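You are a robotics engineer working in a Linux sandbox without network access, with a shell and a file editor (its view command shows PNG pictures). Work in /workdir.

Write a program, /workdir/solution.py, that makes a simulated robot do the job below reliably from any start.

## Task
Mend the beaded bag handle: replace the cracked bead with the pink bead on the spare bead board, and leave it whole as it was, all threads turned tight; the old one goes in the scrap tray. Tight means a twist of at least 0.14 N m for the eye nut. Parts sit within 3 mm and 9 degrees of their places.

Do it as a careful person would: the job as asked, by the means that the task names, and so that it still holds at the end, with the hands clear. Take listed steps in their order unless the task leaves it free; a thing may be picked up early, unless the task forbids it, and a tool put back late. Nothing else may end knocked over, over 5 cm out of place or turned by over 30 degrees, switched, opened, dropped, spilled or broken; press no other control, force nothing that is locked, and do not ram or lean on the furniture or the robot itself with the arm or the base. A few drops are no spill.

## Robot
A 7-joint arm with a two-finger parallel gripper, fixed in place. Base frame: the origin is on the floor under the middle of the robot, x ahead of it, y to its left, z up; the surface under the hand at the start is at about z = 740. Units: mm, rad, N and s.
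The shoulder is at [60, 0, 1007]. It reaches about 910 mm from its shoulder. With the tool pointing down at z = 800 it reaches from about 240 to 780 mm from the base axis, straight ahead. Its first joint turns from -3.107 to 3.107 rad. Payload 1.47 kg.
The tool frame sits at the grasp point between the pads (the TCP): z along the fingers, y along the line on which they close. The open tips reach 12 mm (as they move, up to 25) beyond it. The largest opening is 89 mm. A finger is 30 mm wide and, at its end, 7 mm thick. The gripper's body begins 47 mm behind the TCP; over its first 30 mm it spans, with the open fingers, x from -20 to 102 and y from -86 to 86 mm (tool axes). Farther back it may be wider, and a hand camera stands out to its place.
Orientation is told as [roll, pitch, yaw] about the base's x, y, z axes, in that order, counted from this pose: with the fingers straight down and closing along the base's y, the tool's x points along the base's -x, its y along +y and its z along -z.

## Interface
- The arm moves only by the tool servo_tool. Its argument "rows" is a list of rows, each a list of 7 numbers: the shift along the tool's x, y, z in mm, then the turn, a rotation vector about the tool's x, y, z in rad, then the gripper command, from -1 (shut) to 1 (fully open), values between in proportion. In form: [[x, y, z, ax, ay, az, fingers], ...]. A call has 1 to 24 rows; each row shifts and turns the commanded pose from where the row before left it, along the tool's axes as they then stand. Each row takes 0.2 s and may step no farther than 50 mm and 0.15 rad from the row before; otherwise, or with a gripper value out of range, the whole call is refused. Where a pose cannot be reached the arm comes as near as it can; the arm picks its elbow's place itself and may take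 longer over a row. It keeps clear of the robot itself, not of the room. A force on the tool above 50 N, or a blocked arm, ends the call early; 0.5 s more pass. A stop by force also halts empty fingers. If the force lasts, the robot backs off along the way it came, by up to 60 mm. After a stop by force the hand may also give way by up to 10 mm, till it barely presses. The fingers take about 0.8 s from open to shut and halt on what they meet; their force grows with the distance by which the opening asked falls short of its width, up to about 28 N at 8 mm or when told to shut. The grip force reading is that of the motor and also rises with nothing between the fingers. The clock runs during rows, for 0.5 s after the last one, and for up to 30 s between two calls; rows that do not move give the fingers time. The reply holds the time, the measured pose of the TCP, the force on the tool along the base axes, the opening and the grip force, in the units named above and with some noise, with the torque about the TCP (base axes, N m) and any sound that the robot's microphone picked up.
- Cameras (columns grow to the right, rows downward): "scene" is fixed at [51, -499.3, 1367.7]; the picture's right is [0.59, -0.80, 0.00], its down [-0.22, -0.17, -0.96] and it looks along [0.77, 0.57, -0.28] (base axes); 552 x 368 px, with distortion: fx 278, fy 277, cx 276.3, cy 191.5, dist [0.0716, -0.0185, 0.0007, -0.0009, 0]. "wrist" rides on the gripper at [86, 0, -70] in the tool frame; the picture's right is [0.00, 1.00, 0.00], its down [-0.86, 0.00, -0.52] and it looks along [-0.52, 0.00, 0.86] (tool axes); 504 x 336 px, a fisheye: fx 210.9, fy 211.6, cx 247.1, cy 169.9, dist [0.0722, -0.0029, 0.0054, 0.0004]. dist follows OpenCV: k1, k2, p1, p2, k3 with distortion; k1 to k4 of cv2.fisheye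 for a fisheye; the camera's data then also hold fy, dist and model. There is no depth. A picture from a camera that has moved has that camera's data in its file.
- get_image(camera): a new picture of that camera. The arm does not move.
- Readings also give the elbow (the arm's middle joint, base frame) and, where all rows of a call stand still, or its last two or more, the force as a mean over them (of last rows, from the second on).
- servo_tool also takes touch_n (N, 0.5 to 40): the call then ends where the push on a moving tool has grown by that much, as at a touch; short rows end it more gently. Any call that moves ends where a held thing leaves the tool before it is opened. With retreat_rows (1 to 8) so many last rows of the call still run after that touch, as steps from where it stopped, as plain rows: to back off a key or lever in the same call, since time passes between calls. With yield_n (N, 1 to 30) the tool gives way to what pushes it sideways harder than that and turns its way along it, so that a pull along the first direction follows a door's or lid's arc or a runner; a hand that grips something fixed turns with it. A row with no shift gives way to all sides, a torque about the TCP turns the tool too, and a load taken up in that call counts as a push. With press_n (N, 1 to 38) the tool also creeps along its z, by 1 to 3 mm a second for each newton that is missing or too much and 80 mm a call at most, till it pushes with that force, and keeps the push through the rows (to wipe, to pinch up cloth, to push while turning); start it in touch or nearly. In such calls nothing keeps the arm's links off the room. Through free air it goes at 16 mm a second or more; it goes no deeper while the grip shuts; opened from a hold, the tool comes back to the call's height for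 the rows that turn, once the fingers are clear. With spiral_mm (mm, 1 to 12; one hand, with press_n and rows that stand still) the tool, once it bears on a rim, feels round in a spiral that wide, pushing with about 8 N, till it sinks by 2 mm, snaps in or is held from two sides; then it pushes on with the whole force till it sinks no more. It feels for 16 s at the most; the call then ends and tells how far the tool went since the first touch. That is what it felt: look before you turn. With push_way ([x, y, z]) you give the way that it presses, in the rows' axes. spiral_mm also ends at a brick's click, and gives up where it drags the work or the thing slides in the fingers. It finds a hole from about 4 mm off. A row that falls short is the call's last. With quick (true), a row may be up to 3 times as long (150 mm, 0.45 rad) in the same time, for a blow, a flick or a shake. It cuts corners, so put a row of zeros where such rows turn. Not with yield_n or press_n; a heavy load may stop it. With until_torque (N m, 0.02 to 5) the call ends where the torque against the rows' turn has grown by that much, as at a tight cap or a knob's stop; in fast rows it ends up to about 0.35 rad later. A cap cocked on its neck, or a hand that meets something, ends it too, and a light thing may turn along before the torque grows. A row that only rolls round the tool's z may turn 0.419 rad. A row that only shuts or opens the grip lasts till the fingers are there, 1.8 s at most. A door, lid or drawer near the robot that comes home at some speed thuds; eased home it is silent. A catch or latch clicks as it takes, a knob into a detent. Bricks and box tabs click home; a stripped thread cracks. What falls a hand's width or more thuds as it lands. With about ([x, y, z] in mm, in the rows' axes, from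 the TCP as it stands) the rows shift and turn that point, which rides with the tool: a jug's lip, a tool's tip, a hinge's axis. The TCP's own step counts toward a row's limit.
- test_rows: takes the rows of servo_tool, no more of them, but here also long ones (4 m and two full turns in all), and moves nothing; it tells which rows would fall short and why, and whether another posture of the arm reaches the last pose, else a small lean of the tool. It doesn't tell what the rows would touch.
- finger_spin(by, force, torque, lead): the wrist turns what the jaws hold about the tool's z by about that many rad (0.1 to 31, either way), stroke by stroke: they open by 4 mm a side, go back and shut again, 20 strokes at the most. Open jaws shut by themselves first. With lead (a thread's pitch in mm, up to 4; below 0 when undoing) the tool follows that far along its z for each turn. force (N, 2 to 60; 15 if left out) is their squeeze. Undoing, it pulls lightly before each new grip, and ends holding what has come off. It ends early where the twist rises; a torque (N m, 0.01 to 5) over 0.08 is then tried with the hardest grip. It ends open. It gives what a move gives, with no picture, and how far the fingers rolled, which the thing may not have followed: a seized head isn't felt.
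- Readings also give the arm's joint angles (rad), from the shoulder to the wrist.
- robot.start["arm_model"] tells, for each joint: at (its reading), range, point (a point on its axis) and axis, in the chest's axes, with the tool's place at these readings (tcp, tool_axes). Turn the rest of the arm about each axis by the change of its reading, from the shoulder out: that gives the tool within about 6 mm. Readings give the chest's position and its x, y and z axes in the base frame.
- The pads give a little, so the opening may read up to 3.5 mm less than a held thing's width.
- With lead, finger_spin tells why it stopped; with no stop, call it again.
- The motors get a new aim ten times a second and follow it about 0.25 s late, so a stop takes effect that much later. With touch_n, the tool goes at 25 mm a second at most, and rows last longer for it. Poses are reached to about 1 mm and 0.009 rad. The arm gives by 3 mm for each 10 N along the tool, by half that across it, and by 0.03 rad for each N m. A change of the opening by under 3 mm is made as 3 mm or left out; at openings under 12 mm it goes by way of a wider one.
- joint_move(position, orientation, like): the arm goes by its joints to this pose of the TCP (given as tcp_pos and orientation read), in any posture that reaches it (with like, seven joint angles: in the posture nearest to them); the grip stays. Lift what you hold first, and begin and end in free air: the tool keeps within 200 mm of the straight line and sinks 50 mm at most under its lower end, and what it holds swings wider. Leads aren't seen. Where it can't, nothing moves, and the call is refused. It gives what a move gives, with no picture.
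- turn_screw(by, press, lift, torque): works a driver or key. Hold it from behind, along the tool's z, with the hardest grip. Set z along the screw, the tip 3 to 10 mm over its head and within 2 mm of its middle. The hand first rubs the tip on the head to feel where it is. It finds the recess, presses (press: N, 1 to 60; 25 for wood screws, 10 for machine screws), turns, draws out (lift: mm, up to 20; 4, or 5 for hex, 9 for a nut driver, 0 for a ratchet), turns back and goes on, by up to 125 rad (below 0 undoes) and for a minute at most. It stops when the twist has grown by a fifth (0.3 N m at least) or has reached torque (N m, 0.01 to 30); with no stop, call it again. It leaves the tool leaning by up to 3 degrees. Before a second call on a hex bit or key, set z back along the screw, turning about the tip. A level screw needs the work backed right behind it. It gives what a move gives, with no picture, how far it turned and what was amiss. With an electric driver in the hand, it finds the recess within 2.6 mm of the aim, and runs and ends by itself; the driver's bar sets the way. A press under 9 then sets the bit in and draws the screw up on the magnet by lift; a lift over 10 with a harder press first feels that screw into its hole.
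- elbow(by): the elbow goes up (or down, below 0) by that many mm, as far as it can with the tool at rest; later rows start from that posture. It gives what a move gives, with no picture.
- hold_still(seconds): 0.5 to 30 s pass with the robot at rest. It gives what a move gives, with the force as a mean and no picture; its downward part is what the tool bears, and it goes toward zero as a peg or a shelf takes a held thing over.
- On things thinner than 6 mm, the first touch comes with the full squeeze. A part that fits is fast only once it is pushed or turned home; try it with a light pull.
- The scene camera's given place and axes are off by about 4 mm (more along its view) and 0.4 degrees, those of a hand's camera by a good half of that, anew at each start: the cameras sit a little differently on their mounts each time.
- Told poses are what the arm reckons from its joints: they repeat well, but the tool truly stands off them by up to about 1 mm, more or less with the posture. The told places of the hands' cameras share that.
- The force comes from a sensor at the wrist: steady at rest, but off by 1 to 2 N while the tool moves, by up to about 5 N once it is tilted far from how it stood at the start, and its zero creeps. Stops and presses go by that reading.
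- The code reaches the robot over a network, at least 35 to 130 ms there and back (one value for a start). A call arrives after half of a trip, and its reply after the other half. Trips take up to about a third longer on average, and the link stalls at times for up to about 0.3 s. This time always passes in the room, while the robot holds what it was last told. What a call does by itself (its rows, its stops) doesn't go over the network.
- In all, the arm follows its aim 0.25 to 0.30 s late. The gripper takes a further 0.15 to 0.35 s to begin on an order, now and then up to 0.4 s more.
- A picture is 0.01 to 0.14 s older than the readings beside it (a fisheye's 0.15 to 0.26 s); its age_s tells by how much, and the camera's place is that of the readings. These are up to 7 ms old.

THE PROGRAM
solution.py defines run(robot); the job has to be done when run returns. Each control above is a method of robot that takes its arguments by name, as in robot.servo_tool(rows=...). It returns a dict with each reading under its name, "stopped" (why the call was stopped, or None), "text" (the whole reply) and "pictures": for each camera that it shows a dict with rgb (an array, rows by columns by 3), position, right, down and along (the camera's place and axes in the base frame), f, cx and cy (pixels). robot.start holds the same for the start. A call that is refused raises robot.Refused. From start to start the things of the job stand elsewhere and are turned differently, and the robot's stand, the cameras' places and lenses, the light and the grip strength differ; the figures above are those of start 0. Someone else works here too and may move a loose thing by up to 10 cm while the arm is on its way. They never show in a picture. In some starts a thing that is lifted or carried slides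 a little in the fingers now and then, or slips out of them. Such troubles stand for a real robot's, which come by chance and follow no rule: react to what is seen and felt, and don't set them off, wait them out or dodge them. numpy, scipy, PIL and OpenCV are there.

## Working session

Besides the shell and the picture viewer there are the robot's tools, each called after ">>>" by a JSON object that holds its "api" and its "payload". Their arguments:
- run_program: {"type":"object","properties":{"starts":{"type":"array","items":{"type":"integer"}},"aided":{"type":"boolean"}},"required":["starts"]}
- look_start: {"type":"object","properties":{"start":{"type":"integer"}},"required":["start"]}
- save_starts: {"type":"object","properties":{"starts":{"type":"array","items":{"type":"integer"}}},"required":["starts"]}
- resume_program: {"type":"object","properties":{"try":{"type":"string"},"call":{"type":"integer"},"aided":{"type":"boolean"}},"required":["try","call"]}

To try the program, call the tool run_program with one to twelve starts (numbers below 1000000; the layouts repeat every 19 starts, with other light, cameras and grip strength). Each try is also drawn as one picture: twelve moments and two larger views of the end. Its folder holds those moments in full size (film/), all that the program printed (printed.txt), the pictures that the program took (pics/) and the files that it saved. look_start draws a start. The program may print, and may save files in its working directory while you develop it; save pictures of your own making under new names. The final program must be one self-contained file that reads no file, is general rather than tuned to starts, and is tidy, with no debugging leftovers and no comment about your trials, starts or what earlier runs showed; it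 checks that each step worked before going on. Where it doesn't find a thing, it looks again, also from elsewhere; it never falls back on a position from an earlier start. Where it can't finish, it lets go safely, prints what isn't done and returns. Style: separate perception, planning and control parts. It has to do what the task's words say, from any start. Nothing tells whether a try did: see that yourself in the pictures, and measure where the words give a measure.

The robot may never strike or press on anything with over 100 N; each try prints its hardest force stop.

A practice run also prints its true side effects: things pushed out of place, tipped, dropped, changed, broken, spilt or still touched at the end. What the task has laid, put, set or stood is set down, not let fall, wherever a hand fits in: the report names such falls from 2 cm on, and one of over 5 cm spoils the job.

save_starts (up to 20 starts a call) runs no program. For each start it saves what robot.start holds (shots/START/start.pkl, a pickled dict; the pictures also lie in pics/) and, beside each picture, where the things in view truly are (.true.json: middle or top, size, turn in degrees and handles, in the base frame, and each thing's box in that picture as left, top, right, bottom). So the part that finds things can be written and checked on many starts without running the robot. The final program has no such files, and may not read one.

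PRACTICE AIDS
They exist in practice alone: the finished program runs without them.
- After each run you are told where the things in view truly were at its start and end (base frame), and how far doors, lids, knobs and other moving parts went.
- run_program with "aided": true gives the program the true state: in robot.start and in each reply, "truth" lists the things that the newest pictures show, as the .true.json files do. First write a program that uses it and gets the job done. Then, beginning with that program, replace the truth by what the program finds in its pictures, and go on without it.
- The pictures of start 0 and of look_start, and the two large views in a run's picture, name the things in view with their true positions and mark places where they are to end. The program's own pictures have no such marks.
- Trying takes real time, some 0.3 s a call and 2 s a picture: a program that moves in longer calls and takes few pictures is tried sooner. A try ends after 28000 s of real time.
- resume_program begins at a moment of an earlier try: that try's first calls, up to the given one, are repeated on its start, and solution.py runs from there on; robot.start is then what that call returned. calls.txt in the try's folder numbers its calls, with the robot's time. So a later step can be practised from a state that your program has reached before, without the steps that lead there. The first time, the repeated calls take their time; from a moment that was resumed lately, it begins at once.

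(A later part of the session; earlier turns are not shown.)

```bash
cd /workdir; cat src/2_planning.py
```

```text
# ======================================================================================
# Planning
# ======================================================================================

HOVER = 45.0                  # the hand stops this far above a place to look at it
GRIP_ROOM = 12.0              # the fingers open this much wider than a part
EYE_OPENING = 34.0
EYE_GRIP_LEVEL = 19.5         # finger tips above the nut's foot
LOOK_TILT = 0.26
SCOOP_TILT = -0.44            # leaning back, so that a lying part can be turned upright
STEEPEST_TILT = 0.92          # any more and the forearm comes too near the table
FOREARM_ROOM = 110.0          # around the line from the elbow to the wrist
PARKING_SPACE = 45.0
TIP_CLEARANCE = 15.0          # between a held part and the rod's tip, with room for the part to have slid
TIP_SEARCH = np.vstack([np.zeros((1, 2)), circle(1.7, 6), circle(3.2, 8)])   # where to try for the tip
# Headings relative to the line from the base, the best first. A leaning hand must not point along
# that line, where the wrist is singular.
LEAN_SWINGS = (-0.8, -0.6, -1.0, -1.25, -1.5, 0.8, 0.6, 1.0, 1.25, 1.5, -1.8, 1.8, -2.1, 2.1)
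UPRIGHT_SWINGS = (-0.8, 0.0, -0.4, 0.4, 0.8, -1.2, 1.2, -1.6, 1.6, -2.0, 2.0, -2.4, 2.4)


@dataclass(frozen=True, eq=False)
class Pose:
    """The TCP's place, the way the camera side faces, and how far the fingers lean that way."""
    tcp: np.ndarray
    heading: float
    tilt: float

    @classmethod
    def placing(cls, anchor, point, heading, tilt):
        """The pose that puts a point of the tool frame on a point of the base frame."""
        return cls(point - cls(point, heading, tilt).axes @ anchor, heading, tilt)

    @classmethod
    def measured(cls, readings):
        axes = tool_axes(readings["orientation"])
        heading = math.atan2(axes[0, 1], -axes[1, 1])
        tilt = math.atan2(axes[:2, 2] @ direction(heading), -axes[2, 2])
        return cls(np.array(readings["tcp_pos"], float), heading, tilt)

    @property
    def orientation(self):
        return [0.0, float(self.tilt), float(wrap(self.heading + math.pi))]

    @property
    def axes(self):
        return tool_axes(self.orientation)

    @property
    def swing(self):
        return wrap(self.heading - bearing(self.tcp))

    def point(self, anchor):
        return self.tcp + self.axes @ anchor

    def shifted(self, xy=(0.0, 0.0), z=0.0):
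        return replace(self, tcp=self.tcp + at(xy, z))

    def above(self, z):
        """The same pose, but no lower than z."""
        return self.shifted(z=max(z - self.tcp[2], 0.0))

    def drawn_in(self, tilt):
        """A pose on the same bearing, well within reach, in which the hand can swing freely."""
        radius = np.clip(np.linalg.norm(self.tcp[:2]), 450.0, 600.0)
        return Pose(at(radius * direction(bearing(self.tcp)), self.tcp[2]), self.heading, tilt)


def path(start, end, step, turn):
    """Poses from start to end that go around the base, not past it, in steps within the limits."""
    first, last = (np.array([np.linalg.norm(pose.tcp[:2]), bearing(pose.tcp), pose.tcp[2], pose.swing, pose.tilt])
                   for pose in (start, end))
    outward, around, rise, swing, tilt = last - first
    length = math.sqrt(outward ** 2 + (around * max(first[0], last[0])) ** 2 + rise ** 2)
    count = max(1, math.ceil(length / step - 1e-6), math.ceil(math.hypot(around + swing, tilt) / turn))
    return [Pose(at(radius * direction(angle), z), angle + swing, tilt)
            for radius, angle, z, swing, tilt in np.linspace(first, last, count + 1)[1:]]


def route(start, end, cruise_z):
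    """Waypoints from one pose to a place above another: up, and across."""
    turn = abs(end.swing - start.swing)
    if np.linalg.norm(end.tcp[:2] - start.tcp[:2]) < 15 and turn + abs(end.tilt - start.tilt) < 0.1:
        z = max(start.tcp[2], end.tcp[2])
        return [start.above(z), end.above(z)]
    first, last = start.above(cruise_z), end.above(cruise_z)
    same_side = start.swing * end.swing > 0 and min(abs(start.swing), abs(end.swing)) > 0.4
    if same_side or max(start.tilt, end.tilt) <= LOOK_TILT + 0.05:
        return [first, last]
    return [first, first.drawn_in(LOOK_TILT), last.drawn_in(LOOK_TILT), last]


class ArmModel:
    """The arm's kinematics, for postures with the elbow up."""
    MOVING = [0, 1, 3, 4, 5, 6]
    LEAST = np.array([-2.9, -1.5, -0.1, 0.75, -2.6, 0.2, -2.9])
    MOST = np.array([2.9, 1.9, 0.1, 2.75, 2.6, 2.6, 2.9])

    def __init__(self, start):
        model, chest, to_base = start["arm_model"], start["chest position"], np.array(start["chest axes"])
        self.home = np.array(model["at"])
        self.points = np.array(model["point"]) @ to_base + chest
        self.axes = np.array(model["axis"]) @ to_base
        self.axes /= np.linalg.norm(self.axes, axis=1, keepdims=True)
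        self.tcp = np.array(model["tcp"]) @ to_base + chest
        self.tool = (np.array(model["tool_axes"]) @ to_base).T

    def forward(self, angles):
        """The TCP, the tool's axes, and each joint's place and axis."""
        turn, shift, points, axes = np.eye(3), np.zeros(3), [], []
        steps = Rotation.from_rotvec(self.axes * (angles - self.home)[:, None]).as_matrix()
        for point, axis, step in zip(self.points, self.axes, steps):
            points.append(turn @ point + shift)
            axes.append(turn @ axis)
            shift = shift + turn @ (point - step @ point)
            turn = turn @ step
        return turn @ self.tcp + shift, turn @ self.tool, np.array(points), np.array(axes)

    def elbow_drift(self, angles, pose):
        """How far the elbow is from its place in the elbow-up posture."""
        upright = self.posture(pose)
        return 0.0 if upright is None else np.linalg.norm(self.forward(angles)[2][3] - self.forward(upright)[2][3])

    def posture(self, pose):
        """Joint angles that reach a pose with room to spare, or None."""
        angles = np.array([bearing(pose.tcp), 0.3, 0.0, 1.5, 0.0, 1.2, -pose.swing])
        for target in (pose.drawn_in(0.0), pose.drawn_in(pose.tilt / 2), pose):
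            angles, reached = self._approach(angles, target)
        return angles if reached and np.all((angles > self.LEAST) & (angles < self.MOST)) else None

    def _approach(self, angles, pose):
        angles, wanted = angles.copy(), pose.axes
        for _ in range(25):
            tcp, tool, points, axes = self.forward(angles)
            error = np.r_[(pose.tcp - tcp) / 300, Rotation.from_matrix(wanted @ tool.T).as_rotvec()]
            if np.linalg.norm(error) < 2e-3:
                return angles, True
            jacobian = np.vstack([np.cross(axes, tcp - points).T / 300, axes.T])[:, self.MOVING]
            step = jacobian.T @ np.linalg.solve(jacobian @ jacobian.T + 1e-3 * np.eye(6), error)
            angles[self.MOVING] += step * min(1.0, 0.4 / np.abs(step).max())
        return angles, False


class Bench:
    """What is known about the things on the table."""

    def __init__(self):
        self.table_z = ROUGH_TABLE_Z
        self.rod = None
        self.jig = self.bead_tray = self.scrap_tray = self.board = None
        self.paper = np.empty((0, 3))
        self.bare_table = np.empty((0, 2))
        self.nut = Part(NUT, NUT.name)
        self.spare = Part(PINK, "spare bead")
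        self.on_rod = [Part(kind, kind.name) for kind in BEAD_ORDER] + [self.nut]
        self.parts = self.on_rod + [self.spare]

    @property
    def rod_tip_z(self):
        return self.table_z + ROD_TIP_LEVEL

    @property
    def top_z(self):
        """Height of the handle's highest point."""
        return self.table_z + HANDLE_TOP_LEVEL if self.nut in self.on_rod else self.rod_tip_z

    @property
    def cruise_z(self):
        """A TCP height at which the hand and what it holds pass over the handle."""
        return self.table_z + (HANDLE_TOP_LEVEL + 40 if self.nut in self.on_rod else ROD_TIP_LEVEL + 62)

    def seat_z(self, part):
        """Height of a part's foot on the rod; if it is not there yet, on top of those that are."""
        below = self.on_rod[:self.on_rod.index(part)] if part in self.on_rod else self.on_rod
        return self.table_z + FIRST_BEAD_LEVEL + sum(other.kind.height for other in below)

    def footprints(self):
        return [each for each in (self.jig, self.bead_tray, self.scrap_tray, self.board) if each is not None]

    def floor_at(self, xy):
        heights = [block[2] if each.shape.floor is None else each.shape.floor
                   for each in self.footprints() for i, block in enumerate(each.shape.blocks)
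                   if each.depth(xy, i) > 0]
        return self.table_z + max(heights, default=0.0)

    def loose_parts(self, without=None):
        return [part for part in self.parts if part.xy is not None and part is not without]

    def handle_points(self):
        """Points on the rod and on the parts that are threaded on it."""
        levels = np.arange(self.table_z + FIRST_BEAD_LEVEL, self.rod_tip_z, 6.0)
        return np.vstack([at(self.rod + circle(ROD_RADIUS, 6), z) for z in [*levels, self.rod_tip_z]]
                         + [whole_points(part.kind, at(self.rod, self.seat_z(part)), UP) for part in self.on_rod])

    def obstacles(self, without=None, handle=True):
        groups = [self.paper] + [whole_points(part.kind, *part_frame(part)) for part in self.loose_parts(without)]
        for each in self.footprints():
            for length, width, height in each.shape.blocks:
                top = grid(length / 2, width / 2, TRAY_WALL)
                if each.shape.floor is not None:
                    top = top[(np.array([length, width]) / 2 - np.abs(top)).min(axis=1) <= TRAY_WALL]
                groups.append(at(each.to_base(top), self.table_z + height))
        if self.board is not None:
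            for peg in self.board.to_base([[-BOARD_PEG_SPACING, 0], [BOARD_PEG_SPACING, 0]]):
                groups.append(body_points(PINK, at(peg, self.floor_at(peg)), UP))
        return np.vstack(groups + ([self.handle_points()] if handle else []))


def clearance(pose, gap, obstacles):
    """The least distance between the hand and any obstacle point."""
    local = (obstacles - pose.tcp) @ pose.axes
    local = local[(np.abs(local[:, :2]) < 130).all(axis=1) & (local[:, 2] < 45)]
    boxes = hand_boxes(gap)
    outside = np.maximum(np.maximum(boxes[:, None, 0] - local, local - boxes[:, None, 1]), 0)
    return np.linalg.norm(outside, axis=-1).min(initial=99.0)


@dataclass(frozen=True, eq=False)
class Grip:
    """How to close the fingers on a part."""
    pose: Pose
    opening: float
    width: float              # the gap to expect
    ready: bool = True        # False: the part has to be set down and taken anew before it is fitted


@dataclass(eq=False)
class Hold:
    """A part in the fingers; foot and axis are in the tool frame."""
    part: Part
    grip: Grip
    foot: np.ndarray
    axis: np.ndarray
    gap: float

    @property
    def upright_tilt(self):
        """The hand's tilt at which the part would stand on its foot."""
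        return math.atan2(self.axis[0], -self.axis[2])


def pinch_level(kind):
    """Height of the finger tips above the foot of an upright part."""
    return min(6.0, kind.height / 4 - 0.5)


def pinch(kind, foot, heading, tilt, room=GRIP_ROOM):
    """A grip on the side of an upright part."""
    anchor = REAR_CORNER if tilt > 0 else TIP_MIDDLE
    pose = Pose.placing(anchor, foot + pinch_level(kind) * UP, heading, tilt)
    return Grip(pose, 2 * kind.radius + room, 2 * kind.radius, ready=tilt == LEAN and kind is not NUT)


def scoop(part, heading, tilt):
    """A grip on the side of a lying part, with the heading along its axis."""
    kind = part.kind
    anchor = FRONT_CORNER if tilt < 0 else REAR_CORNER if tilt > 0 else TIP_MIDDLE
    point = at(part.xy + (kind.height / 2 + 1) * (tilt < 0) * direction(heading), part.floor + 2.5)
    return Grip(Pose.placing(anchor, point, heading, tilt), 2 * kind.radius + GRIP_ROOM, 2 * kind.radius, ready=False)


def topple_grip(nut, heading):
    """A grip on the body of the inverted nut, from which it can be laid on its side."""
    point = at(nut.xy - 8.0 * direction(heading), nut.floor + NUT_HEIGHT - NUT.height)
    return Grip(Pose.placing(REAR_CORNER, point, heading, SCOOP_TILT), 2 * NUT.radius + GRIP_ROOM, 2 * NUT.radius,
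                ready=False)


def eye_grip(foot, heading):
    """A grip from straight above on the flats of the nut's eye."""
    return Grip(Pose.placing(TIP_MIDDLE, foot + EYE_GRIP_LEVEL * UP, heading, 0.0), EYE_OPENING, EYE_THICKNESS)


def along_axis(angle, xy, swing):
    """Of the two headings along a line at xy, the one whose swing is nearer to the given one."""
    return bearing(xy) + swing + wrap(2 * (angle - bearing(xy) - swing)) / 2


class Planner:
    """Chooses hand poses that the arm reaches and that keep clear of the things on the bench."""

    def __init__(self, start, bench):
        self.arm = ArmModel(start)
        self.bench = bench
        self.blocked = []             # poses at which the arm was held up

    def reachable(self, pose, obstacles):
        """Whether the arm gets to a pose from above without its forearm meeting an obstacle."""
        if any(np.linalg.norm(pose.tcp[:2] - other.tcp[:2]) < 25
               and abs(wrap(pose.heading - other.heading)) + abs(pose.tilt - other.tilt) < 0.3
               for other in self.blocked):
            return False
        angles = self.arm.posture(pose)
        if angles is None or self.arm.posture(pose.above(self.bench.cruise_z)) is None:
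            return False
        elbow, wrist = self.arm.forward(angles)[2][[3, 5]]
        forearm = np.linspace(elbow, wrist, 15)
        return np.linalg.norm(obstacles[:, None] - forearm, axis=-1).min(initial=999.0) > FOREARM_ROOM

    def _first_clear(self, grips, obstacles, margins=(10.0, 3.0)):
        for margin in margins:
            for grip in grips:
                if (clearance(grip.pose, grip.opening, obstacles) >= margin
                        and clearance(grip.pose.shifted(z=HOVER), grip.opening, obstacles) >= margin
                        and self.reachable(grip.pose, obstacles)):
                    return grip
        return None

    def _first_clear_pose(self, poses, gap, obstacles, margins=(10.0,)):
        grip = self._first_clear([Grip(pose, gap, gap) for pose in poses], obstacles, margins)
        return None if grip is None else grip.pose

    def overview(self, xy):
        """A pose for a wide look down on a place, or as near to it as the arm gets."""
        for radius in np.arange(min(max(np.linalg.norm(xy), 480.0), 760.0), 400.0, -30.0):
            point = at(radius * direction(bearing(xy)), self.bench.table_z + 400)
            pose = Pose.placing(CAMERA, point, bearing(xy) - 0.45, LOOK_TILT)
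            if self.arm.posture(pose) is not None:
                break
        return pose

    def rod_heading(self):
        """A heading for all the work on the rod."""
        foot = at(self.bench.rod, self.bench.table_z + FIRST_BEAD_LEVEL + TEAL.height)
        grips = [pinch(PINK, foot, bearing(foot) + swing, LEAN) for swing in LEAN_SWINGS]
        grip = self._first_clear(grips, self.bench.obstacles(handle=False))
        return None if grip is None else grip.pose.heading

    def side_look(self, part, azimuth):
        """A pose from which the camera sees a threaded bead's side; azimuth 0 is the robot's side."""
        sight = bearing(self.bench.rod) + azimuth
        poses = [Pose.placing(CAMERA, at(self.bench.rod - distance * direction(sight), self.bench.seat_z(part) + rise),
                              sight + aside, LEAN + 0.1)
                 for rise, distance in ((131, 130), (150, 145)) for aside in (-0.6, 0.6)]
        return self._first_clear_pose(poses, FULL_GAP, self.bench.obstacles())

    def close_look(self, part, trial, opening):
        """A pose with the camera straight above the place where a part is thought to be."""
        obstacles, foot = self.bench.obstacles(without=part), at(trial.xy, trial.floor)
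        grips = [pinch(part.kind, foot, bearing(foot) + swing, LEAN) for swing in LEAN_SWINGS]
        best = self._first_clear(grips, obstacles)
        poses = [grip.pose.shifted(z=rise) for rise in (HOVER, 2 * HOVER, 4 * HOVER)
                 for grip in ([] if best is None else [best]) + grips]
        return self._first_clear_pose(poses, opening, obstacles, (5.0,))

    def _best_grips(self, part):
        """The grips that get a loose part ready for the rod soonest."""
        foot = at(part.xy, part.floor)
        if part.stance == INVERTED:
            return [topple_grip(part, bearing(foot) + swing) for swing in UPRIGHT_SWINGS]
        if part.stance == LYING:
            ways = [part.angle] if part.kind is NUT else [along_axis(part.angle, foot, swing) for swing in (0, math.pi)]
            return [scoop(part, way + aside, SCOOP_TILT) for aside in (0.0, -0.15, 0.15) for way in ways]
        if part.kind is NUT:
            return [eye_grip(foot, along_axis(part.angle, foot, swing)) for swing in (0, math.pi)]
        return [pinch(part.kind, foot, bearing(foot) + swing, LEAN) for swing in LEAN_SWINGS]

    def _other_grips(self, part):
        """Grips that only serve to get a part out of an awkward place."""
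        foot = at(part.xy, part.floor)
        if part.stance == LYING:
            return [scoop(part, along_axis(part.angle, foot, swing) + aside, tilt)
                    for aside in (0.0, -0.2, 0.2, -0.4, 0.4) for tilt in (0.0, 0.4, LEAN) for swing in (0, math.pi)]
        return [pinch(part.kind, foot, bearing(foot) + swing, tilt, room)
                for room in (GRIP_ROOM, 5.0) for tilt in (LEAN, 0.0, 0.4) for swing in np.arange(-2.4, 2.5, 0.15)]

    def pick(self, part):
        obstacles = self.bench.obstacles(without=part)
        return (self._first_clear(self._best_grips(part), obstacles)
                or self._first_clear(self._other_grips(part), obstacles, (6.0, 2.0, 0.1)))

    def _set_downs(self, hold, xy):
        """Ways to set the held part down at a place: the hand's pose, and the part as it then rests."""
        floor, kind = self.bench.floor_at(xy), hold.part.kind
        for stance, lean in ((UPRIGHT, 0.0), (LYING, math.pi / 2), (LYING, -math.pi / 2), (INVERTED, math.pi)):
            wanted = wrap(hold.upright_tilt - lean)
            tilt = float(np.clip(wanted, SCOOP_TILT, STEEPEST_TILT))
            if abs(wanted - tilt) < 0.35:
                break
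        outline = np.vstack([whole_points(kind, hold.foot, hold.axis), REAR_CORNER, FRONT_CORNER])
        for swing in LEAN_SWINGS if tilt > LOOK_TILT else UPRIGHT_SWINGS:
            heading = bearing(xy) + swing
            pose = Pose.placing(hold.foot + hold.axis * kind.height / 2, at(xy, floor), heading, tilt)
            lowest = pose.tcp[2] + (outline @ pose.axes[2]).min()
            yield (pose.shifted(z=floor - lowest),
                   Part(kind, hold.part.name, xy, floor, stance, heading + math.pi * (lean < 0)))

    def _set_down(self, hold, places, margin, to_be_taken_again):
        obstacles = self.bench.obstacles(without=hold.part)
        for xy in places:
            for pose, resting in itertools.islice(self._set_downs(hold, xy), 3 if to_be_taken_again else None):
                if self._first_clear_pose([pose], hold.grip.opening, obstacles, (margin,)) is None:
                    continue
                if not to_be_taken_again or self._first_clear(self._best_grips(resting), obstacles):
                    return pose, resting
        return None

    def parking(self, hold):
        """A free place for the held part: in the bead tray if the arm can work there, else on the table."""
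        bench, areas = self.bench, [(self.bench.bare_table, 2 * PARKING_SPACE)]
        if bench.bead_tray is not None:
            length, width, _ = BEAD_TRAY.blocks[0]
            areas.insert(0, (bench.bead_tray.to_base(grid(length / 2 - 28, width / 2 - 28, 14.0)), PARKING_SPACE))
        taken = np.array([bench.rod] + [part.xy for part in bench.loose_parts(without=hold.part)])
        for places, space in areas:
            free = places[np.linalg.norm(places[:, None] - taken, axis=-1).min(axis=1) >= space]
            effort = np.linalg.norm(free - bench.rod, axis=1) + np.abs(np.linalg.norm(free, axis=1) - 550)
            found = self._set_down(hold, free[np.argsort(effort)[:40]], 6.0, to_be_taken_again=True)
            if found is not None:
                return found
        return None

    def scrapping(self, hold):
        """A place for the held part in the scrap tray, as near its middle as the hand gets."""
        length, width, _ = SCRAP_TRAY.blocks[0]
        inside = grid(length / 2 - 25, width / 2 - 25, 7.5)
        places = self.bench.scrap_tray.to_base(inside[np.argsort(np.linalg.norm(inside, axis=1))])
        return self._set_down(hold, places, 8.0, False) or self._set_down(hold, places, 3.0, False)
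```

```bash
cd /workdir; sed -n 1,370p src/3_control.py
```

```text
# ======================================================================================
# Control
# ======================================================================================

class Setback(Exception):
    """A step went wrong in a way that another attempt may mend."""


class Blocked(Setback):
    """The arm was held up on its way."""


class GiveUp(Exception):
    """The job cannot be finished."""


class Hand:
    """Moves the tool and the fingers, takes pictures, and notices when a held part is lost."""

    def __init__(self, robot):
        self.robot = robot
        self.readings = robot.start
        self.camera = Camera.as_told(robot.start["pictures"]["wrist"], robot.start)
        self.opening = FULL_GAP
        self.hold = None
        self._aim_where_it_is()
        self.trail = [self.pose]      # the poses of the latest move

    @property
    def gap(self):
        return self.readings["finger_gap"]

    @property
    def measured(self):
        return Pose.measured(self.readings)

    def _aim_where_it_is(self):
        self.pose = self.measured
        self._aim = self.pose.tcp, tool_axes(self.readings["orientation"])

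    def _row(self, shift=np.zeros(3), turn=np.zeros(3)):
        return [*map(float, shift), *map(float, turn), float(np.clip(2 * self.opening / FULL_GAP - 1, -1, 1))]

    def _take(self, readings):
        self.readings = readings
        if self.hold is not None and self.gap < self.hold.gap - min(4.0, self.hold.gap / 2):
            self._aim_where_it_is()
            name, self.hold = self.hold.part.name, None
            raise Setback(f"the {name} slipped out of the fingers")

    def _follow(self, poses, **stops):
        """Run through poses; tells whether a stop or a touch held the hand back."""
        for first in range(0, len(poses), 24):
            (tcp, axes), rows = self._aim, []
            self.trail = [self.pose] + poses[first:first + 24]
            for self.pose in self.trail[1:]:
                turn = Rotation.from_matrix(axes.T @ self.pose.axes).as_rotvec()
                rows.append(self._row(axes.T @ (self.pose.tcp - tcp), turn))
                tcp, axes = self.pose.tcp, self.pose.axes
            self._take(self.robot.servo_tool(rows=rows, **stops))
            miss = self.measured.tcp - tcp
            twist = Rotation.from_matrix(axes.T @ tool_axes(self.readings["orientation"])).as_rotvec()
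            if self.readings["stopped"]:
                self._aim_where_it_is()
                return True
            if np.linalg.norm(miss) > 5 or np.linalg.norm(twist) > 0.06:
                if "touch_n" in stops:
                    self.pose, self._aim = self.measured, (tcp, axes)
                    return True
                self._aim_where_it_is()
                raise Blocked("the arm fell short of a pose")
            self._aim = tcp + 0.3 * miss, axes @ Rotation.from_rotvec(0.3 * twist).as_matrix()
        return False

    def move(self, *waypoints, step=35.0, turn=0.12):
        poses = [self.pose]
        for waypoint in waypoints:
            poses += path(poses[-1], waypoint, step, turn)
        if self._follow(poses[1:]):
            raise Blocked(self.readings["stopped"])

    def feel(self, target, force=3.0, step=1.5):
        """Go slowly to a pose; tells whether the hand touched something on the way."""
        return self._follow(path(self.pose, target, step, 0.1), touch_n=force)

    def twist(self, angle, rise, step, **stops):
        """Turn the upright tool about its axis; tells whether a stop ended the turn."""
        target = replace(self.pose.shifted(z=rise), heading=self.pose.heading + angle)
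        return self._follow(path(self.pose, target, 5.0, step), **stops)

    def jump(self, pose, posture):
        """Go through free air by the joints, into a given posture."""
        self._take(self.robot.joint_move(position=[float(value) for value in pose.tcp], orientation=pose.orientation,
                                         like=[float(angle) for angle in posture]))
        self._aim_where_it_is()

    def raise_elbow(self):
        self._take(self.robot.elbow(by=200.0))

    def open(self, opening):
        self.hold = None
        if abs(opening - self.opening) > 1:
            self.opening = opening
            self._take(self.robot.servo_tool(rows=[self._row()]))

    def shut_on(self, width):
        """Shut the fingers; tells whether they met something of that width."""
        self.open(0.0)
        return width - 2.5 < self.gap < width + 1.5

    def rest(self):
        """Let the arm settle; gives the upward force on the tool."""
        self._take(self.robot.hold_still(seconds=0.5))
        return self.readings.get("mean force", self.readings["contact_force"])[2]

    def torque(self):
        """The torque about the vertical on the resting tool."""
        self.rest()
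        return self.readings["wrist_torque"][2]

    def look(self):
        self.rest()
        return View(self.camera, self.robot.get_image(camera="wrist")["pictures"]["wrist"], self.readings)


class Scout:
    """Takes the hand where it has to look, and keeps the Bench up to date."""

    def __init__(self, hand, bench, planner):
        self.hand, self.bench, self.planner = hand, bench, planner

    def travel(self, target):
        """Go up, across and down, with the elbow high so that the forearm stays above the handle."""
        hand = self.hand
        hand.move(*route(hand.pose, target, self.bench.cruise_z))
        if self.planner.arm.elbow_drift(np.array(hand.readings["joint angles"]), hand.pose) > 50:
            hand.raise_elbow()
        if hand.pose.tcp[2] > target.tcp[2] + 0.1:
            hand.move(target)

    def look_from(self, pose, opening):
        """Go to a pose with empty fingers, and take a picture there."""
        if np.linalg.norm(pose.tcp[:2] - self.hand.pose.tcp[:2]) > 15:
            self.hand.move(self.hand.pose.above(self.bench.cruise_z))
        self.hand.open(opening)
        self.travel(pose)
        return self.hand.look()

    def overview(self, xy):
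        """A wide look down on a place, in which the handle counts as hidden."""
        view = self.look_from(self.planner.overview(xy), FULL_GAP)
        view.hide(self.bench.handle_points())
        return view

    def survey(self):
        """Find the jig and what stands around it."""
        hand, bench = self.hand, self.bench
        first = View(hand.camera, hand.robot.start["pictures"]["wrist"], hand.robot.start)
        rough = find_shape(first, JIG, bench.table_z, first.eye[:2], 650.0, least_score=0.3)
        places = [600.0 * direction(angle) for angle in (0.0, 0.7, -0.7, 1.4, -1.4)]
        for place in places if rough is None else [rough.xy] + places:
            pose = self.planner.overview(place)
            hand.jump(pose, self.planner.arm.posture(pose))
            view = hand.look()
            bench.jig = find_shape(view, JIG, bench.table_z, place, 300.0, least_score=0.4)
            if bench.jig is not None:
                break
        else:
            raise GiveUp("the jig was not found")
        hand.camera = Camera(hand.camera.place + find_mount_error([first, view]), hand.camera.axes, view.tint)
        bench.rod = bench.jig.xy
        for place in self._places_around(bench.rod):
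            view = self.overview(place)
            self._note_furniture(view, place)
            if not len(bench.bare_table):
                bench.bare_table = find_bare_table(view, bench.table_z, bench.rod, 280.0)
            if bench.spare.xy is None:
                self._note_spare(view, place)
            if bench.scrap_tray is not None and bench.spare.xy is not None:
                return
        raise GiveUp("the scrap tray or the spare bead was not found")

    @staticmethod
    def _places_around(xy):
        """Places to look at: this one first, then others further and further off."""
        radius = np.linalg.norm(xy)
        return [xy] + [(radius + outward) * direction(bearing(xy) + aside / radius)
                       for outward, aside in ((-200, 0), (0, -220), (0, 220), (170, 0),
                                              (-200, -330), (-200, 330), (100, -450), (100, 450))]

    def _note_furniture(self, view, near):
        bench = self.bench
        bench.bead_tray = bench.bead_tray or find_shape(view, BEAD_TRAY, bench.table_z, near, 330.0, 0.8)
        bench.scrap_tray = bench.scrap_tray or find_shape(view, SCRAP_TRAY, bench.table_z, near, 400.0, 0.6)
        bench.board = bench.board or find_board(view, bench.table_z, near, 400.0)
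        self._note_paper(view)

    def _note_paper(self, view):
        bench = self.bench
        bench.paper = np.vstack([bench.paper, find_paper(view, bench.table_z, bench.rod, 450.0, bench.bead_tray)])

    def _note_spare(self, view, near):
        for xy in self._unclaimed(view, self.bench.spare, near, 400.0)[:1]:
            self.bench.spare.xy, self.bench.spare.floor = xy, self.bench.floor_at(xy)

    def _unclaimed(self, view, part, near, reach):
        """Places that look like the part, leaving out other parts of its colour and the leaflet's pictures."""
        bench = self.bench
        others = [other.xy for other in bench.loose_parts(without=part) if other.kind.colour == part.kind.colour]
        known = np.vstack([bench.paper[:, :2], np.reshape(others, (-1, 2))])
        return [xy for xy in find_candidates(view, part.kind, bench.floor_at(near), near, reach)
                if np.linalg.norm(known - xy, axis=1).min(initial=99.0) > 15]

    def measure_handle(self, heading):
        """Look down on the handle for the rod's place and the way the nut's eye runs."""
        bench, nut = self.bench, self.bench.nut
        for _ in range(4):
            view = self.look_from(Pose.placing(REAR_CORNER, at(bench.rod, bench.top_z + 15), heading, LEAN), FULL_GAP)
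            seen, match = fit_part([view], replace(nut, xy=bench.rod, floor=bench.seat_z(nut)), 8.0)
            shift, bench.rod = np.linalg.norm(seen.xy - bench.rod), seen.xy
            if shift < 2 and match > 1.2:
                nut.angle = find_eye_angle(view, seen.xy, seen.floor)
                self._note_paper(view)
                return
        raise GiveUp("the eye nut was not found on top of the handle")

    def find_cracked_bead(self):
        pink = [part for part in self.bench.on_rod if part.kind is PINK]
        marks = np.zeros(len(pink))
        for azimuth, clear_lead in ((0.0, 2.0), (-0.9, 1.8), (0.9, 1.6), (-1.5, 1.4), (1.5, 1.3)):
            for index, part in enumerate(pink):
                pose = self.planner.side_look(part, azimuth)
                if pose is not None:
                    view = self.look_from(pose, FULL_GAP)
                    marks[index] = max(marks[index], crack_strength(view, self.bench.rod, self.bench.seat_z(part)))
            if marks.min() > 0 and marks.max() > max(0.06, clear_lead * marks.min()):
                return pink[int(np.argmax(marks))]
        raise GiveUp("no crack was seen on any bead")

    def locate(self, part):
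        """Find a loose part and how it rests, searching the table if it is not where it was left."""
        if part.xy is not None and self._inspect(part, part.xy):
            return
        last_known = self.hand.pose.tcp[:2] if part.xy is None else part.xy
        part.xy = None
        for place in self._places_around(last_known):
            view = self.overview(place)
            self._note_furniture(view, place)
            if any(self._inspect(part, xy) for xy in self._unclaimed(view, part, place, 300.0)[:3]):
                return
        raise GiveUp(f"the {part.name} was not found")

    def _inspect(self, part, xy):
        """Look closely at a place; if the part is there, note how it rests."""
        opening = 2 * part.kind.radius + 2.5 * GRIP_ROOM
        for _ in range(3):
            trial = replace(part, xy=xy, floor=self.bench.floor_at(xy))
            pose = self.planner.close_look(part, trial, opening)
            if pose is None:
                return False
            view = self.look_from(pose, opening)
            for trial.xy in self._unclaimed(view, part, xy, 35.0)[:1] + [xy]:
                seen = recognise(view, replace(trial, floor=self.bench.floor_at(trial.xy)))
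                if seen is not None:
                    break
            else:
                return False
            if np.linalg.norm(seen.xy - xy) < 6:
                part.rest_as(seen)
                return True
            xy = seen.xy
        return False

    def find_scrap_tray(self):
        """Look again for the scrap tray, which may have been moved."""
        for place in self._places_around(self.bench.scrap_tray.xy):
            seen = find_shape(self.overview(place), SCRAP_TRAY, self.bench.table_z, place, 250.0, 0.6)
            if seen is not None:
                self.bench.scrap_tray = seen
                return
        raise GiveUp("the scrap tray was not found")


class Mender:
    """The steps of the job."""
    ATTEMPTS = 10
    TIGHT = 0.21              # N m: half as much again as is asked
    WIND_UP = 0.5             # how far the nut turns from snug to tight
    SLOW, FAST = 0.2, 0.36    # rad per row, in turning the nut
    NUT_WEIGHT = 0.5
    HEAVY = 1.25              # more than the nut weighs, less than the whole handle

    def __init__(self, robot):
        self.hand, self.bench = Hand(robot), Bench()
        self.planner = Planner(robot.start, self.bench)
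        self.scout = Scout(self.hand, self.bench, self.planner)
        self.heading = None           # of the hand, for all leaning work on the rod
        self.eye_angle = None         # as the nut was found
        self.nut_turns = 0.0          # how far the nut is undone
        self.rod_sightings = []
        self.to_do = ["the whole job"]

    # ---- the job ----

    def mend(self):
        bench = self.bench
        cracked = self._with_retries(self._size_up)
        cracked.name = "cracked bead"
        above = bench.on_rod[bench.on_rod.index(cracked) + 1:]
        steps = ([(f"take off the {part.name}", part, self._park) for part in reversed(above)]
                 + [("put the cracked bead in the scrap tray", cracked, self._scrap)]
                 + [(f"thread on the {part.name}", part, self._thread) for part in [bench.spare] + above[:-1]]
                 + [("screw on and tighten the eye nut", bench.nut, self._screw_on)])
        self.to_do = [words for words, _, _ in steps]
        for words, part, deliver in steps:
            self._with_retries(self._carry, part, deliver)
            self.to_do.remove(words)
        self.to_do = ["make sure that the cracked bead is still in the scrap tray"]
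        if not self._with_retries(self._in_scrap_tray, cracked):
            self._with_retries(self._carry, cracked, self._scrap)
        self.to_do = []

    def stand_clear(self):
        """Set down what is in the hand, and draw the hand up and back."""
        if self.hand.hold is not None:
            self._recover()
        if self.bench.rod is not None:
            self.scout.look_from(self.planner.overview(0.7 * self.bench.rod), FULL_GAP)

    def _with_retries(self, step, *arguments):
        for _ in range(self.ATTEMPTS):
            try:
                return step(*arguments)
            except Setback as setback:
                print("setback:", setback)
                if isinstance(setback, Blocked):
                    self.planner.blocked.append(self.hand.pose)
                self._recover()
        raise GiveUp("too many setbacks in one step")

    def _recover(self):
        """Get back to empty, open fingers above the work."""
        hand, bench = self.hand, self.bench
        for _ in range(3):
            try:
                if hand.hold is not None and not (hand.hold.part is bench.nut and bench.nut in bench.on_rod):
                    self._park()
                hand.open(max(hand.opening, 2 * CREAM.radius + GRIP_ROOM) if hand.opening < 1 else hand.opening)
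                hand.move(hand.pose.above(bench.cruise_z))
                return
            except Setback as setback:
                print("setback:", setback)
        raise GiveUp("the hand could not be freed")

    def _size_up(self):
        """Learn where everything is; gives the bead that has to go."""
        self.scout.survey()
        self.heading = self.planner.rod_heading()
        if self.heading is None:
            raise GiveUp("the handle is out of reach")
        self.scout.measure_handle(self.heading)
        self.eye_angle = self.bench.nut.angle
        error = self._feel_handle_top() - self.bench.top_z
        self.bench.table_z += error
        self.bench.spare.floor += error
        return self.scout.find_cracked_bead()

    def _feel_handle_top(self):
        """Touch the top of the nut's eye with shut fingers; gives its height."""
```

```bash
cd /workdir; sed -n 371,700p src/3_control.py; cat dev/exp_drops.py; cat dev/debug_tail.py
```

```text
        hand, bench = self.hand, self.bench
        tips = np.array([0.0, 0.0, tip_reach(0.0)])
        start = Pose.placing(tips, at(bench.rod, bench.top_z + 12), along_axis(bench.nut.angle, bench.rod, 0.0), 0.0)
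        self.scout.travel(start)
        hand.open(0.0)
        touched = hand.feel(start.shifted(z=-20.0))
        height = hand.measured.point(tips)[2]
        hand.move(start)
        if not touched or abs(height - bench.top_z) > 8:
            raise Setback("the top of the handle was not felt where it should be")
        return height

    def _carry(self, part, deliver):
        """Take a part from wherever it is, and hand it to the next step."""
        bench = self.bench
        try:
            if deliver == self._scrap:
                self.scout.find_scrap_tray()
            if not (part in bench.on_rod and self._take_from_rod(part)):
                self._take_from_table(part, ready=deliver != self._park)
            deliver()
        except Setback:
            over_rod = any(np.linalg.norm(pose.tcp[:2] - bench.rod) < 25 for pose in self.hand.trail)
            if self.hand.hold is None and part.xy is None and over_rod and part not in bench.on_rod:
                bench.on_rod.append(part)              # it may have dropped onto the rod; a grip will tell
            raise

    # ---- taking ----

    def _shut(self, part, grip, foot, axis):
        """Close the fingers on a part; tells whether they hold it."""
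        hand = self.hand
        if not hand.shut_on(grip.width):
            hand.open(grip.opening)
            return False
        pose = hand.measured
        between_pads = np.array([1.0, 0.0, 1.0])
        hand.hold = Hold(part, grip, pose.axes.T @ (foot - pose.tcp) * between_pads,
                         pose.axes.T @ axis * between_pads, hand.gap)
        part.xy = None
        return True

    def _lower_to(self, pose):
        """Bring the open fingers down around a part."""
        for force in (4.0, 6.0):
            if not self.hand.feel(pose, force, step=5.0):
                return
        raise Blocked("the fingers met something on their way down")

    def _take_from_rod(self, part):
        """Grip the top part of the handle; False if it is not there."""
        hand, bench = self.hand, self.bench
        if self._unscrew() if part is bench.nut else self._pinch_on_rod(part):
            return True
        hand.move(hand.pose.above(bench.cruise_z))
        bench.on_rod.remove(part)
        return False

    def _pinch_on_rod(self, part):
        bench = self.bench
        over_tip = pinch(part.kind, at(bench.rod, bench.rod_tip_z + 16), self.heading, LEAN)
        xy, match = fit_rod_tip(self.scout.look_from(over_tip.pose, over_tip.opening), bench.rod, bench.rod_tip_z)
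        if match > 0.7:
            self.rod_sightings.append(xy)
            bench.rod = np.median(self.rod_sightings, axis=0)
        foot = at(bench.rod, bench.seat_z(part))
        grip = pinch(part.kind, foot, self.heading, LEAN)
        self._lower_to(grip.pose)
        return self._shut(part, grip, foot, UP)

    def _take_from_table(self, part, ready):
        """Pick up a loose part; if it has to be ready for the rod, set it down and take it anew until it is."""
        for _ in range(5):
            if self._pick(part).ready or not ready:
                return
            self._park()
        raise Setback(f"no good grip on the {part.name}")

    def _pick(self, part):
        hand = self.hand
        self.scout.locate(part)
        grip = self.planner.pick(part)
        if grip is None:
            raise GiveUp(f"the hand cannot get at the {part.name}")
        self.scout.travel(grip.pose.shifted(z=HOVER))
        hand.open(grip.opening)
        self._lower_to(grip.pose)
        seen, match = fit_part([hand.look()], part, 5.0)
        shift = seen.xy - part.xy
        if match < 0.8 or np.linalg.norm(shift) > 4:
            raise Setback(f"the {part.name} is not between the fingers")
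        if grip.pose.tilt == LEAN:
            part.xy = seen.xy
            if np.linalg.norm(shift) > 1:
                hand.move(grip.pose.shifted(shift))
        foot, axis = part_frame(part)
        if part.stance == LYING and part.kind is not NUT and axis[:2] @ direction(grip.pose.heading) < 0:
            foot, axis = foot + part.kind.height * axis, -axis
        if not self._shut(part, grip, foot, axis):
            raise Setback(f"the fingers missed the {part.name}")
        hand.move(hand.pose.shifted(z=HOVER), step=10.0)
        return grip

    # ---- setting down ----

    def _lift_off_rod(self):
        hand, bench = self.hand, self.bench
        part = hand.hold.part
        if part in bench.on_rod:
            hand.move(hand.pose.shifted(z=bench.rod_tip_z + TIP_CLEARANCE - self._foot_z()), step=8.0)
            bench.on_rod.remove(part)

    def _set_down(self, pose, resting):
        """Lower the held part until it is felt to stand, and let go."""
        hand = self.hand
        part, opening = hand.hold.part, hand.hold.grip.opening
        self.scout.travel(pose.shifted(z=HOVER))
        hand.feel(pose.shifted(z=8.0), 5.0, step=5.0)
        for force in (2.5, 5.0):
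            touched = hand.feel(pose.shifted(z=-5.0), force)
            height = hand.measured.tcp[2] - pose.tcp[2]
            if touched and height < 3:
                break
        if not touched or height > 16:
            raise Setback(f"the {part.name} did not come down on the floor of its place")
        hand.open(opening)
        part.rest_as(resting)
        hand.move(hand.pose.shifted(z=HOVER), step=12.0)

    def _park(self):
        self._lift_off_rod()
        plan = self.planner.parking(self.hand.hold)
        if plan is None:
            raise GiveUp(f"there is no free place for the {self.hand.hold.part.name}")
        self._set_down(*plan)

    def _scrap(self):
        part = self.hand.hold.part
        self._lift_off_rod()
        plan = self.planner.scrapping(self.hand.hold)
        if plan is None:
            raise GiveUp("the hand cannot get into the scrap tray")
        self._set_down(*plan)
        if not self._in_scrap_tray(part):
            raise Setback(f"the {part.name} is not in the scrap tray")

    def _in_scrap_tray(self, part):
        self.scout.locate(part)
        self.scout.find_scrap_tray()
        return self.bench.scrap_tray.depth(part.xy) > TRAY_WALL

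    # ---- onto the rod ----

    def _over_rod(self, z, heading, tilt, aside=(0.0, 0.0)):
        """The pose that has the held part's foot on the rod's line at a height."""
        return Pose.placing(self.hand.hold.foot, at(self.bench.rod + aside, z), heading, tilt)

    def _foot_z(self):
        return self.hand.measured.point(self.hand.hold.foot)[2]

    def _check_hold(self):
        """How far the held part sits from where it was gripped (tool frame); it must not be far."""
        hold = self.hand.hold
        view = self.hand.look()
        shift, match = fit_body([view], [view.mask(hold.part.kind.colour)], hold.part.kind,
                                view.tcp + view.tool @ hold.foot, view.tool @ hold.axis, 6.0)
        if match < 0.8 or np.linalg.norm(shift) > 3:
            raise Setback(f"the {hold.part.name} has slid in the fingers")
        return view.tool.T @ at(shift, 0.0)

    def _slip_over_tip(self):
        """Lower the held bead over the rod's tip, trying places around it while it stands on the tip."""
        hand, bench = self.hand, self.bench
        for aside in TIP_SEARCH:
            hand.move(self._over_rod(bench.rod_tip_z + TIP_CLEARANCE, self.heading, LEAN, aside))
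            hand.feel(self._over_rod(bench.rod_tip_z - 12, self.heading, LEAN, aside), 2.5)
            if self._foot_z() < bench.rod_tip_z - 6:
                bench.on_rod.append(hand.hold.part)
                return
            hand.move(hand.pose.shifted(z=8.0))
        raise Setback(f"the {hand.hold.part.name} does not go onto the rod")

    def _thread(self):
        hand, bench = self.hand, self.bench
        hold = hand.hold
        seat = bench.seat_z(hold.part)
        if hold.part in bench.on_rod:
            hand.move(hand.pose.shifted(z=8.0), step=4.0)
        else:
            self.scout.travel(self._over_rod(bench.rod_tip_z + TIP_CLEARANCE, self.heading, LEAN))
            hold.foot += self._check_hold()
            self._slip_over_tip()
        for force in (3.0, 4.5, 6.0):
            if self._foot_z() > seat + 9:
                hand.feel(self._over_rod(seat + 7, self.heading, LEAN), force + 2, step=5.0)
            touched = hand.feel(self._over_rod(seat - 8, self.heading, LEAN), force)
            if self._foot_z() < seat + 2:
                break
        if not touched or self._foot_z() > seat + 10:
            raise Setback(f"the {hold.part.name} did not come to rest on its seat")
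        hand.open(hold.grip.opening)
        hand.move(hand.pose.above(bench.cruise_z), step=20.0)

    # ---- the nut ----

    def _open_around_eye(self, heading):
        """Bring the open fingers around the eye of the nut on the rod; gives the grip to take."""
        hand, bench = self.hand, self.bench
        grip = eye_grip(self._nut_foot(), heading)
        if hand.pose.tilt < 0.05 and np.linalg.norm(hand.pose.tcp - grip.pose.tcp) < 6:
            hand.open(grip.opening)
            hand.move(grip.pose, turn=self.FAST)
        else:
            self.scout.travel(grip.pose.above(bench.cruise_z))
            hand.open(grip.opening)
            self._lower_to(grip.pose)
        return grip

    def _nut_foot(self):
        return at(self.bench.rod, self.bench.seat_z(self.bench.nut) + self.nut_turns * THREAD_PITCH)

    def _turn_nut(self, angle, step, **stops):
        """Turn the held nut along its thread (above 0 undoes it); tells whether a stop ended the turn."""
        hand, before = self.hand, self.hand.pose.swing
        try:
            return hand.twist(angle, angle / (2 * math.pi) * THREAD_PITCH, step, **stops)
        finally:
            self.nut_turns += (hand.pose.swing - before) / (2 * math.pi)
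            self.bench.nut.angle = hand.pose.heading

    def _comes_free(self, empty_force):
        """Pull lightly on the nut: it comes alone, or the loose handle hangs on and is put back."""
        hand, start = self.hand, self.hand.pose
        for rise in (4.0, 8.0, 12.0):
            hand.move(start.shifted(z=rise), step=1.0)
            if empty_force - hand.rest() > self.HEAVY:
                hand.move(start, step=1.0)
                return False
        return True

    def _threaded_turns(self):
        return (self.bench.rod_tip_z - THREAD_LEAD_IN - self.bench.seat_z(self.bench.nut)) / THREAD_PITCH

    def _unscrew(self):
        """Undo the nut in half turns and end holding it; False if it is not on the rod."""
        hand, bench = self.hand, self.bench
        full = self._threaded_turns()
        for _ in range(round(2 * full) + 8):
            grip = self._open_around_eye(along_axis(bench.nut.angle, bench.rod, -0.3))
            may_come_off = self.nut_turns > full - 1.2
            empty_force = hand.rest() if may_come_off else None
            if not self._shut(bench.nut, grip, self._nut_foot(), UP):
                return False
            self._turn_nut(math.pi / 2 - hand.pose.swing, self.SLOW if may_come_off or self.nut_turns < 0.2 else self.FAST)
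            self.nut_turns = min(self.nut_turns, full)
            if may_come_off and self._comes_free(empty_force):
                return True
        raise GiveUp("the eye nut does not come off")

    def _start_thread(self):
        """Set the held nut on the rod's tip and turn it, trying places around, until its thread bites."""
        hand, bench = self.hand, self.bench
        heading = along_axis(self.eye_angle + self.WIND_UP, bench.rod, 1.0)
        for aside in TIP_SEARCH[:7]:
            self._lift_off_rod()
            self.scout.travel(self._over_rod(bench.rod_tip_z + TIP_CLEARANCE, heading, 0.0, aside))
            self._check_hold()
            empty_force = hand.rest() + self.NUT_WEIGHT
            bench.on_rod.append(bench.nut)
            bench.nut.angle, self.nut_turns = heading, self._threaded_turns()
            hand.feel(self._over_rod(bench.rod_tip_z - THREAD_LEAD_IN - 3, heading, 0.0, aside), 2.5)
            self._turn_nut(-math.pi / 2 - hand.pose.swing, self.SLOW)
            if not self._comes_free(empty_force):
                return
        self._lift_off_rod()
        raise Setback("the nut's thread does not bite")

    def _screw_on(self):
        hand, bench = self.hand, self.bench
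        self._start_thread()
        for _ in range(round(2 * self._threaded_turns()) + 6):
            grip = self._open_around_eye(along_axis(bench.nut.angle, bench.rod, math.pi / 2))
            nearly_home = self.nut_turns < 0.9
            empty_torque = hand.torque() if nearly_home else hand.readings["wrist_torque"][2]
            if not self._shut(bench.nut, grip, self._nut_foot(), UP):
                raise Setback("the fingers missed the nut's eye")
            snug = self._turn_nut(-math.pi / 2 - hand.pose.swing, self.SLOW if nearly_home else self.FAST, until_torque=0.08)
            if snug and self._tighten(empty_torque):
                break
        else:
            raise Setback("the nut does not get tight")
        hand.open(EYE_OPENING)
        hand.move(hand.pose.above(bench.cruise_z), step=10.0)
        self.nut_turns = 0.0
        if abs(self._feel_handle_top() - bench.top_z) > 1.5:
            raise Setback("the handle is not as long as it was")

    def _tighten(self, empty_torque):
        """Turn the snug nut on in small steps; tells whether it got tight within this stroke."""
        hand = self.hand
        while hand.pose.swing > -2.6:
            torque = hand.torque() - empty_torque
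            if torque >= self.TIGHT:
                print(f"the eye nut is tight at {torque:.2f} N m")
                return True
            self._turn_nut(-float(np.clip(2 * (self.TIGHT - torque), 0.05, 0.15)), 0.04)
        return False


def run(robot):
    mender = Mender(robot)
    try:
        mender.mend()
    except (GiveUp, Setback, robot.Refused) as trouble:
        print("giving up:", trouble)
    try:
        mender.stand_clear()
    except (GiveUp, Setback, robot.Refused) as trouble:
        print("could not stand clear:", trouble)
    print("not done: " + "; ".join(mender.to_do) if mender.to_do else "the handle is mended")

# ---- development only: take the handle apart, then let parts fall on purpose to practise finding them again ----
CYCLES = 14
def run(robot):
    import builtins, traceback
    rng = np.random.default_rng(int(robot.start["pictures"]["wrist"]["rgb"].sum()))
    globals()["print"] = lambda *a: _say("  PRINT", *a)
    m = Mender(robot); b, h = m.bench, m.hand
    m._with_retries(m._size_up)
    parts = list(reversed(b.on_rod[2:]))
    for part in parts: m._with_retries(m._carry, part, m._park)
    parts = [parts[0]] * 3 + [parts[1], parts[1], parts[2], parts[3], parts[3], parts[4], parts[4], parts[5]]
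    good = bad = 0
    for cycle in range(CYCLES):
        part = parts[rng.integers(len(parts))]; state = [0]
        def deliver():
            if state[0]: return m._park()
            state[0] = 1
            target = m._over_rod(b.rod_tip_z + TIP_CLEARANCE, m.heading, h.pose.tilt)
            poses = [h.pose]
            for w in route(h.pose, target, b.cruise_z) + [target]: poses += path(poses[-1], w, 35.0, 0.12)
            poses = poses[1:]; k = int(rng.integers(0, max(1, len(poses) - 3))); row0 = h._row; n = [0]; wide = h.hold.gap + 8
            def row(*a):
                r = row0(*a)
                if n[0] >= k: r[6] = 2 * wide / FULL_GAP - 1
                n[0] += 1
                return r
            h._row = row
            _say(f"DROP {cycle} {part.name} near {poses[min(k + 2, len(poses) - 1)].tcp} t={h.readings['time']}")
            try: h._follow(poses)
            finally: del h._row
            h._take(robot.servo_tool(rows=[h._row()] * 5))
        t0 = h.readings["time"]
        try:
            m._with_retries(m._carry, part, deliver); good += 1
            _say(f"CYCLE {cycle} {part.name} ok {h.readings['time'] - t0:.0f} s")
        except Exception as e:
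            bad += 1
            _say(f"CYCLE {cycle} {part.name} FAILED {e!r}", "" if isinstance(e, GiveUp) else traceback.format_exc())
            parts = [p for p in parts if p is not part]
            if part in b.on_rod: b.on_rod.remove(part)
            try: m._recover()
            except GiveUp: break
            if not parts: break
    builtins.print("good", good, "bad", bad)


# ---- development only ----
import pickle as _pickle, sys as _sys
np.set_printoptions(precision=1, suppress=True, linewidth=200)
_log = open("log.txt", "w")
def _say(*a, _p=print): _p(*a, file=_log, flush=True)
_n = [0]; _calls = [0]
_look = Hand.look
def _look2(self):
    self.rest()
    r = self.robot.get_image(camera="wrist"); pic = r["pictures"]["wrist"]
    who = "/".join(_sys._getframe(i).f_code.co_name for i in (3, 2, 1))
    d = {k: v for k, v in self.readings.items() if k not in ("pictures", "truth", "text")}
    d.update(pic=pic, truth=r.get("truth", []), tag=who, camera=(self.camera.place, self.camera.axes, self.camera.tint),
             hold=None if self.hold is None else (self.hold.part.name, self.hold.foot.copy(), self.hold.axis.copy()))
    _pickle.dump(d, open(f"snap_{_n[0]:03d}.pkl", "wb"))
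    _say(f"LOOK {_n[0]} {who} t={d['time']} tcp={d['tcp_pos']} q={np.array(d['joint angles'])}")
    if self.hold is not None:
        foot = self.measured.point(self.hold.foot); mid = foot + self.measured.axes @ self.hold.axis * (NUT_HEIGHT if self.hold.part.kind is NUT else self.hold.part.kind.height) / 2
        for t in d["truth"]:
            if "centre" in t and "rod" not in t["name"] and np.linalg.norm(np.array(t["centre"]) - mid) < 15:
                _say("   held truth", t["name"], np.array(t["centre"]) - mid, {k: t[k] for k in ("tilt", "yaw") if k in t})
    _n[0] += 1; _look2.truth = d["truth"]
    return View(self.camera, pic, self.readings)
Hand.look = _look2
def _trace(owner, name, show=lambda a, r: r):
    f = globals()[name] if owner is None else getattr(owner, name)
    def g(*a, **k):
        try: r = f(*a, **k)
        except Exception as e:
            _say(" ", name, "raised", repr(e)); raise
        s = show(a, r)
        if s is not None: _say(" ", name, s)
        return r
    if owner is None: globals()[name] = g
    else: setattr(owner, name, g)
def _near(xy):
    T = [t for t in getattr(_look2, "truth", []) if "centre" in t]
    if not T: return ""
    t = min(T, key=lambda t: np.linalg.norm(np.array(t["centre"][:2]) - xy))
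    return f"| truth {t['name']} err {xy - np.array(t['centre'][:2])} z {t['centre'][2]} yaw {t.get('yaw')} tilt {t.get('tilt')}"
def _part(p): return "None" if p is None else f"{p.name} {p.xy} floor {p.floor:.0f} {p.stance} {math.degrees(p.angle):.0f} {_near(p.xy)}"
_trace(None, "recognise", lambda a, r: _part(r))
_trace(None, "fit_rod_tip", lambda a, r: f"{r[0]} {r[1]:.2f} {_near(r[0])}")
_trace(None, "crack_strength", lambda a, r: f"{r:.3f}")
_trace(None, "find_mount_error")
_trace(None, "find_eye_angle", lambda a, r: f"{math.degrees(r):.0f}")
_trace(None, "fit_body", lambda a, r: f"{a[2].name} {r[0]} {r[1]:.2f}" if _sys._getframe(2).f_code.co_name == "_check_hold" or _sys._getframe(3).f_code.co_name in ("_pick", "measure_handle") else None)
_trace(Hand, "feel", lambda a, r: f"{r} off {a[0].measured.tcp - a[1].tcp} F {a[0].readings['contact_force']}" if r else None)
_trace(Hand, "shut_on", lambda a, r: None if r and a[1] == 6 else f"{r} {a[0].gap} of {a[1]}")
_trace(Hand, "torque", lambda a, r: f"{r} heading {math.degrees(a[0].pose.heading):.0f}")
_trace(Hand, "_take", lambda a, r: f"STOP {a[1]['stopped']} {a[1].get('heard', '')}" if (a[1]["stopped"] and "as much as was asked" not in a[1]["stopped"]) or a[1].get("heard") else None)
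_trace(Hand, "move", lambda a, r: None)
_trace(Hand, "rest", lambda a, r: f"{r}" if _sys._getframe(2).f_code.co_name in ("_comes_free", "_start_thread") else None)
_trace(Mender, "_comes_free", lambda a, r: f"{r} empty {a[1]} turns {a[0].nut_turns:.2f}")
_trace(Mender, "_feel_handle_top", lambda a, r: f"{r:.2f}")
_trace(Mender, "_slip_over_tip", lambda a, r: f"in at {a[0]._foot_z():.1f}")
_trace(Mender, "_carry", lambda a, r: f"=== {a[1].name} {a[2].__name__} t={a[0].hand.readings['time']}")
_trace(Planner, "pick", lambda a, r: "None" if r is None else f"swing {r.pose.swing:.2f} tilt {r.pose.tilt:.2f} ready {r.ready}")
_trace(Planner, "_set_down", lambda a, r: "None" if r is None else f"{r[1].xy} floor {r[1].floor:.0f} swing {r[0].swing:.2f} tilt {r[0].tilt:.2f} {r[1].stance}")
_trace(Hand, "raise_elbow", lambda a, r: f"{np.array(a[0].readings['joint angles'])} off {a[0].measured.tcp - a[0].pose.tcp}")
```

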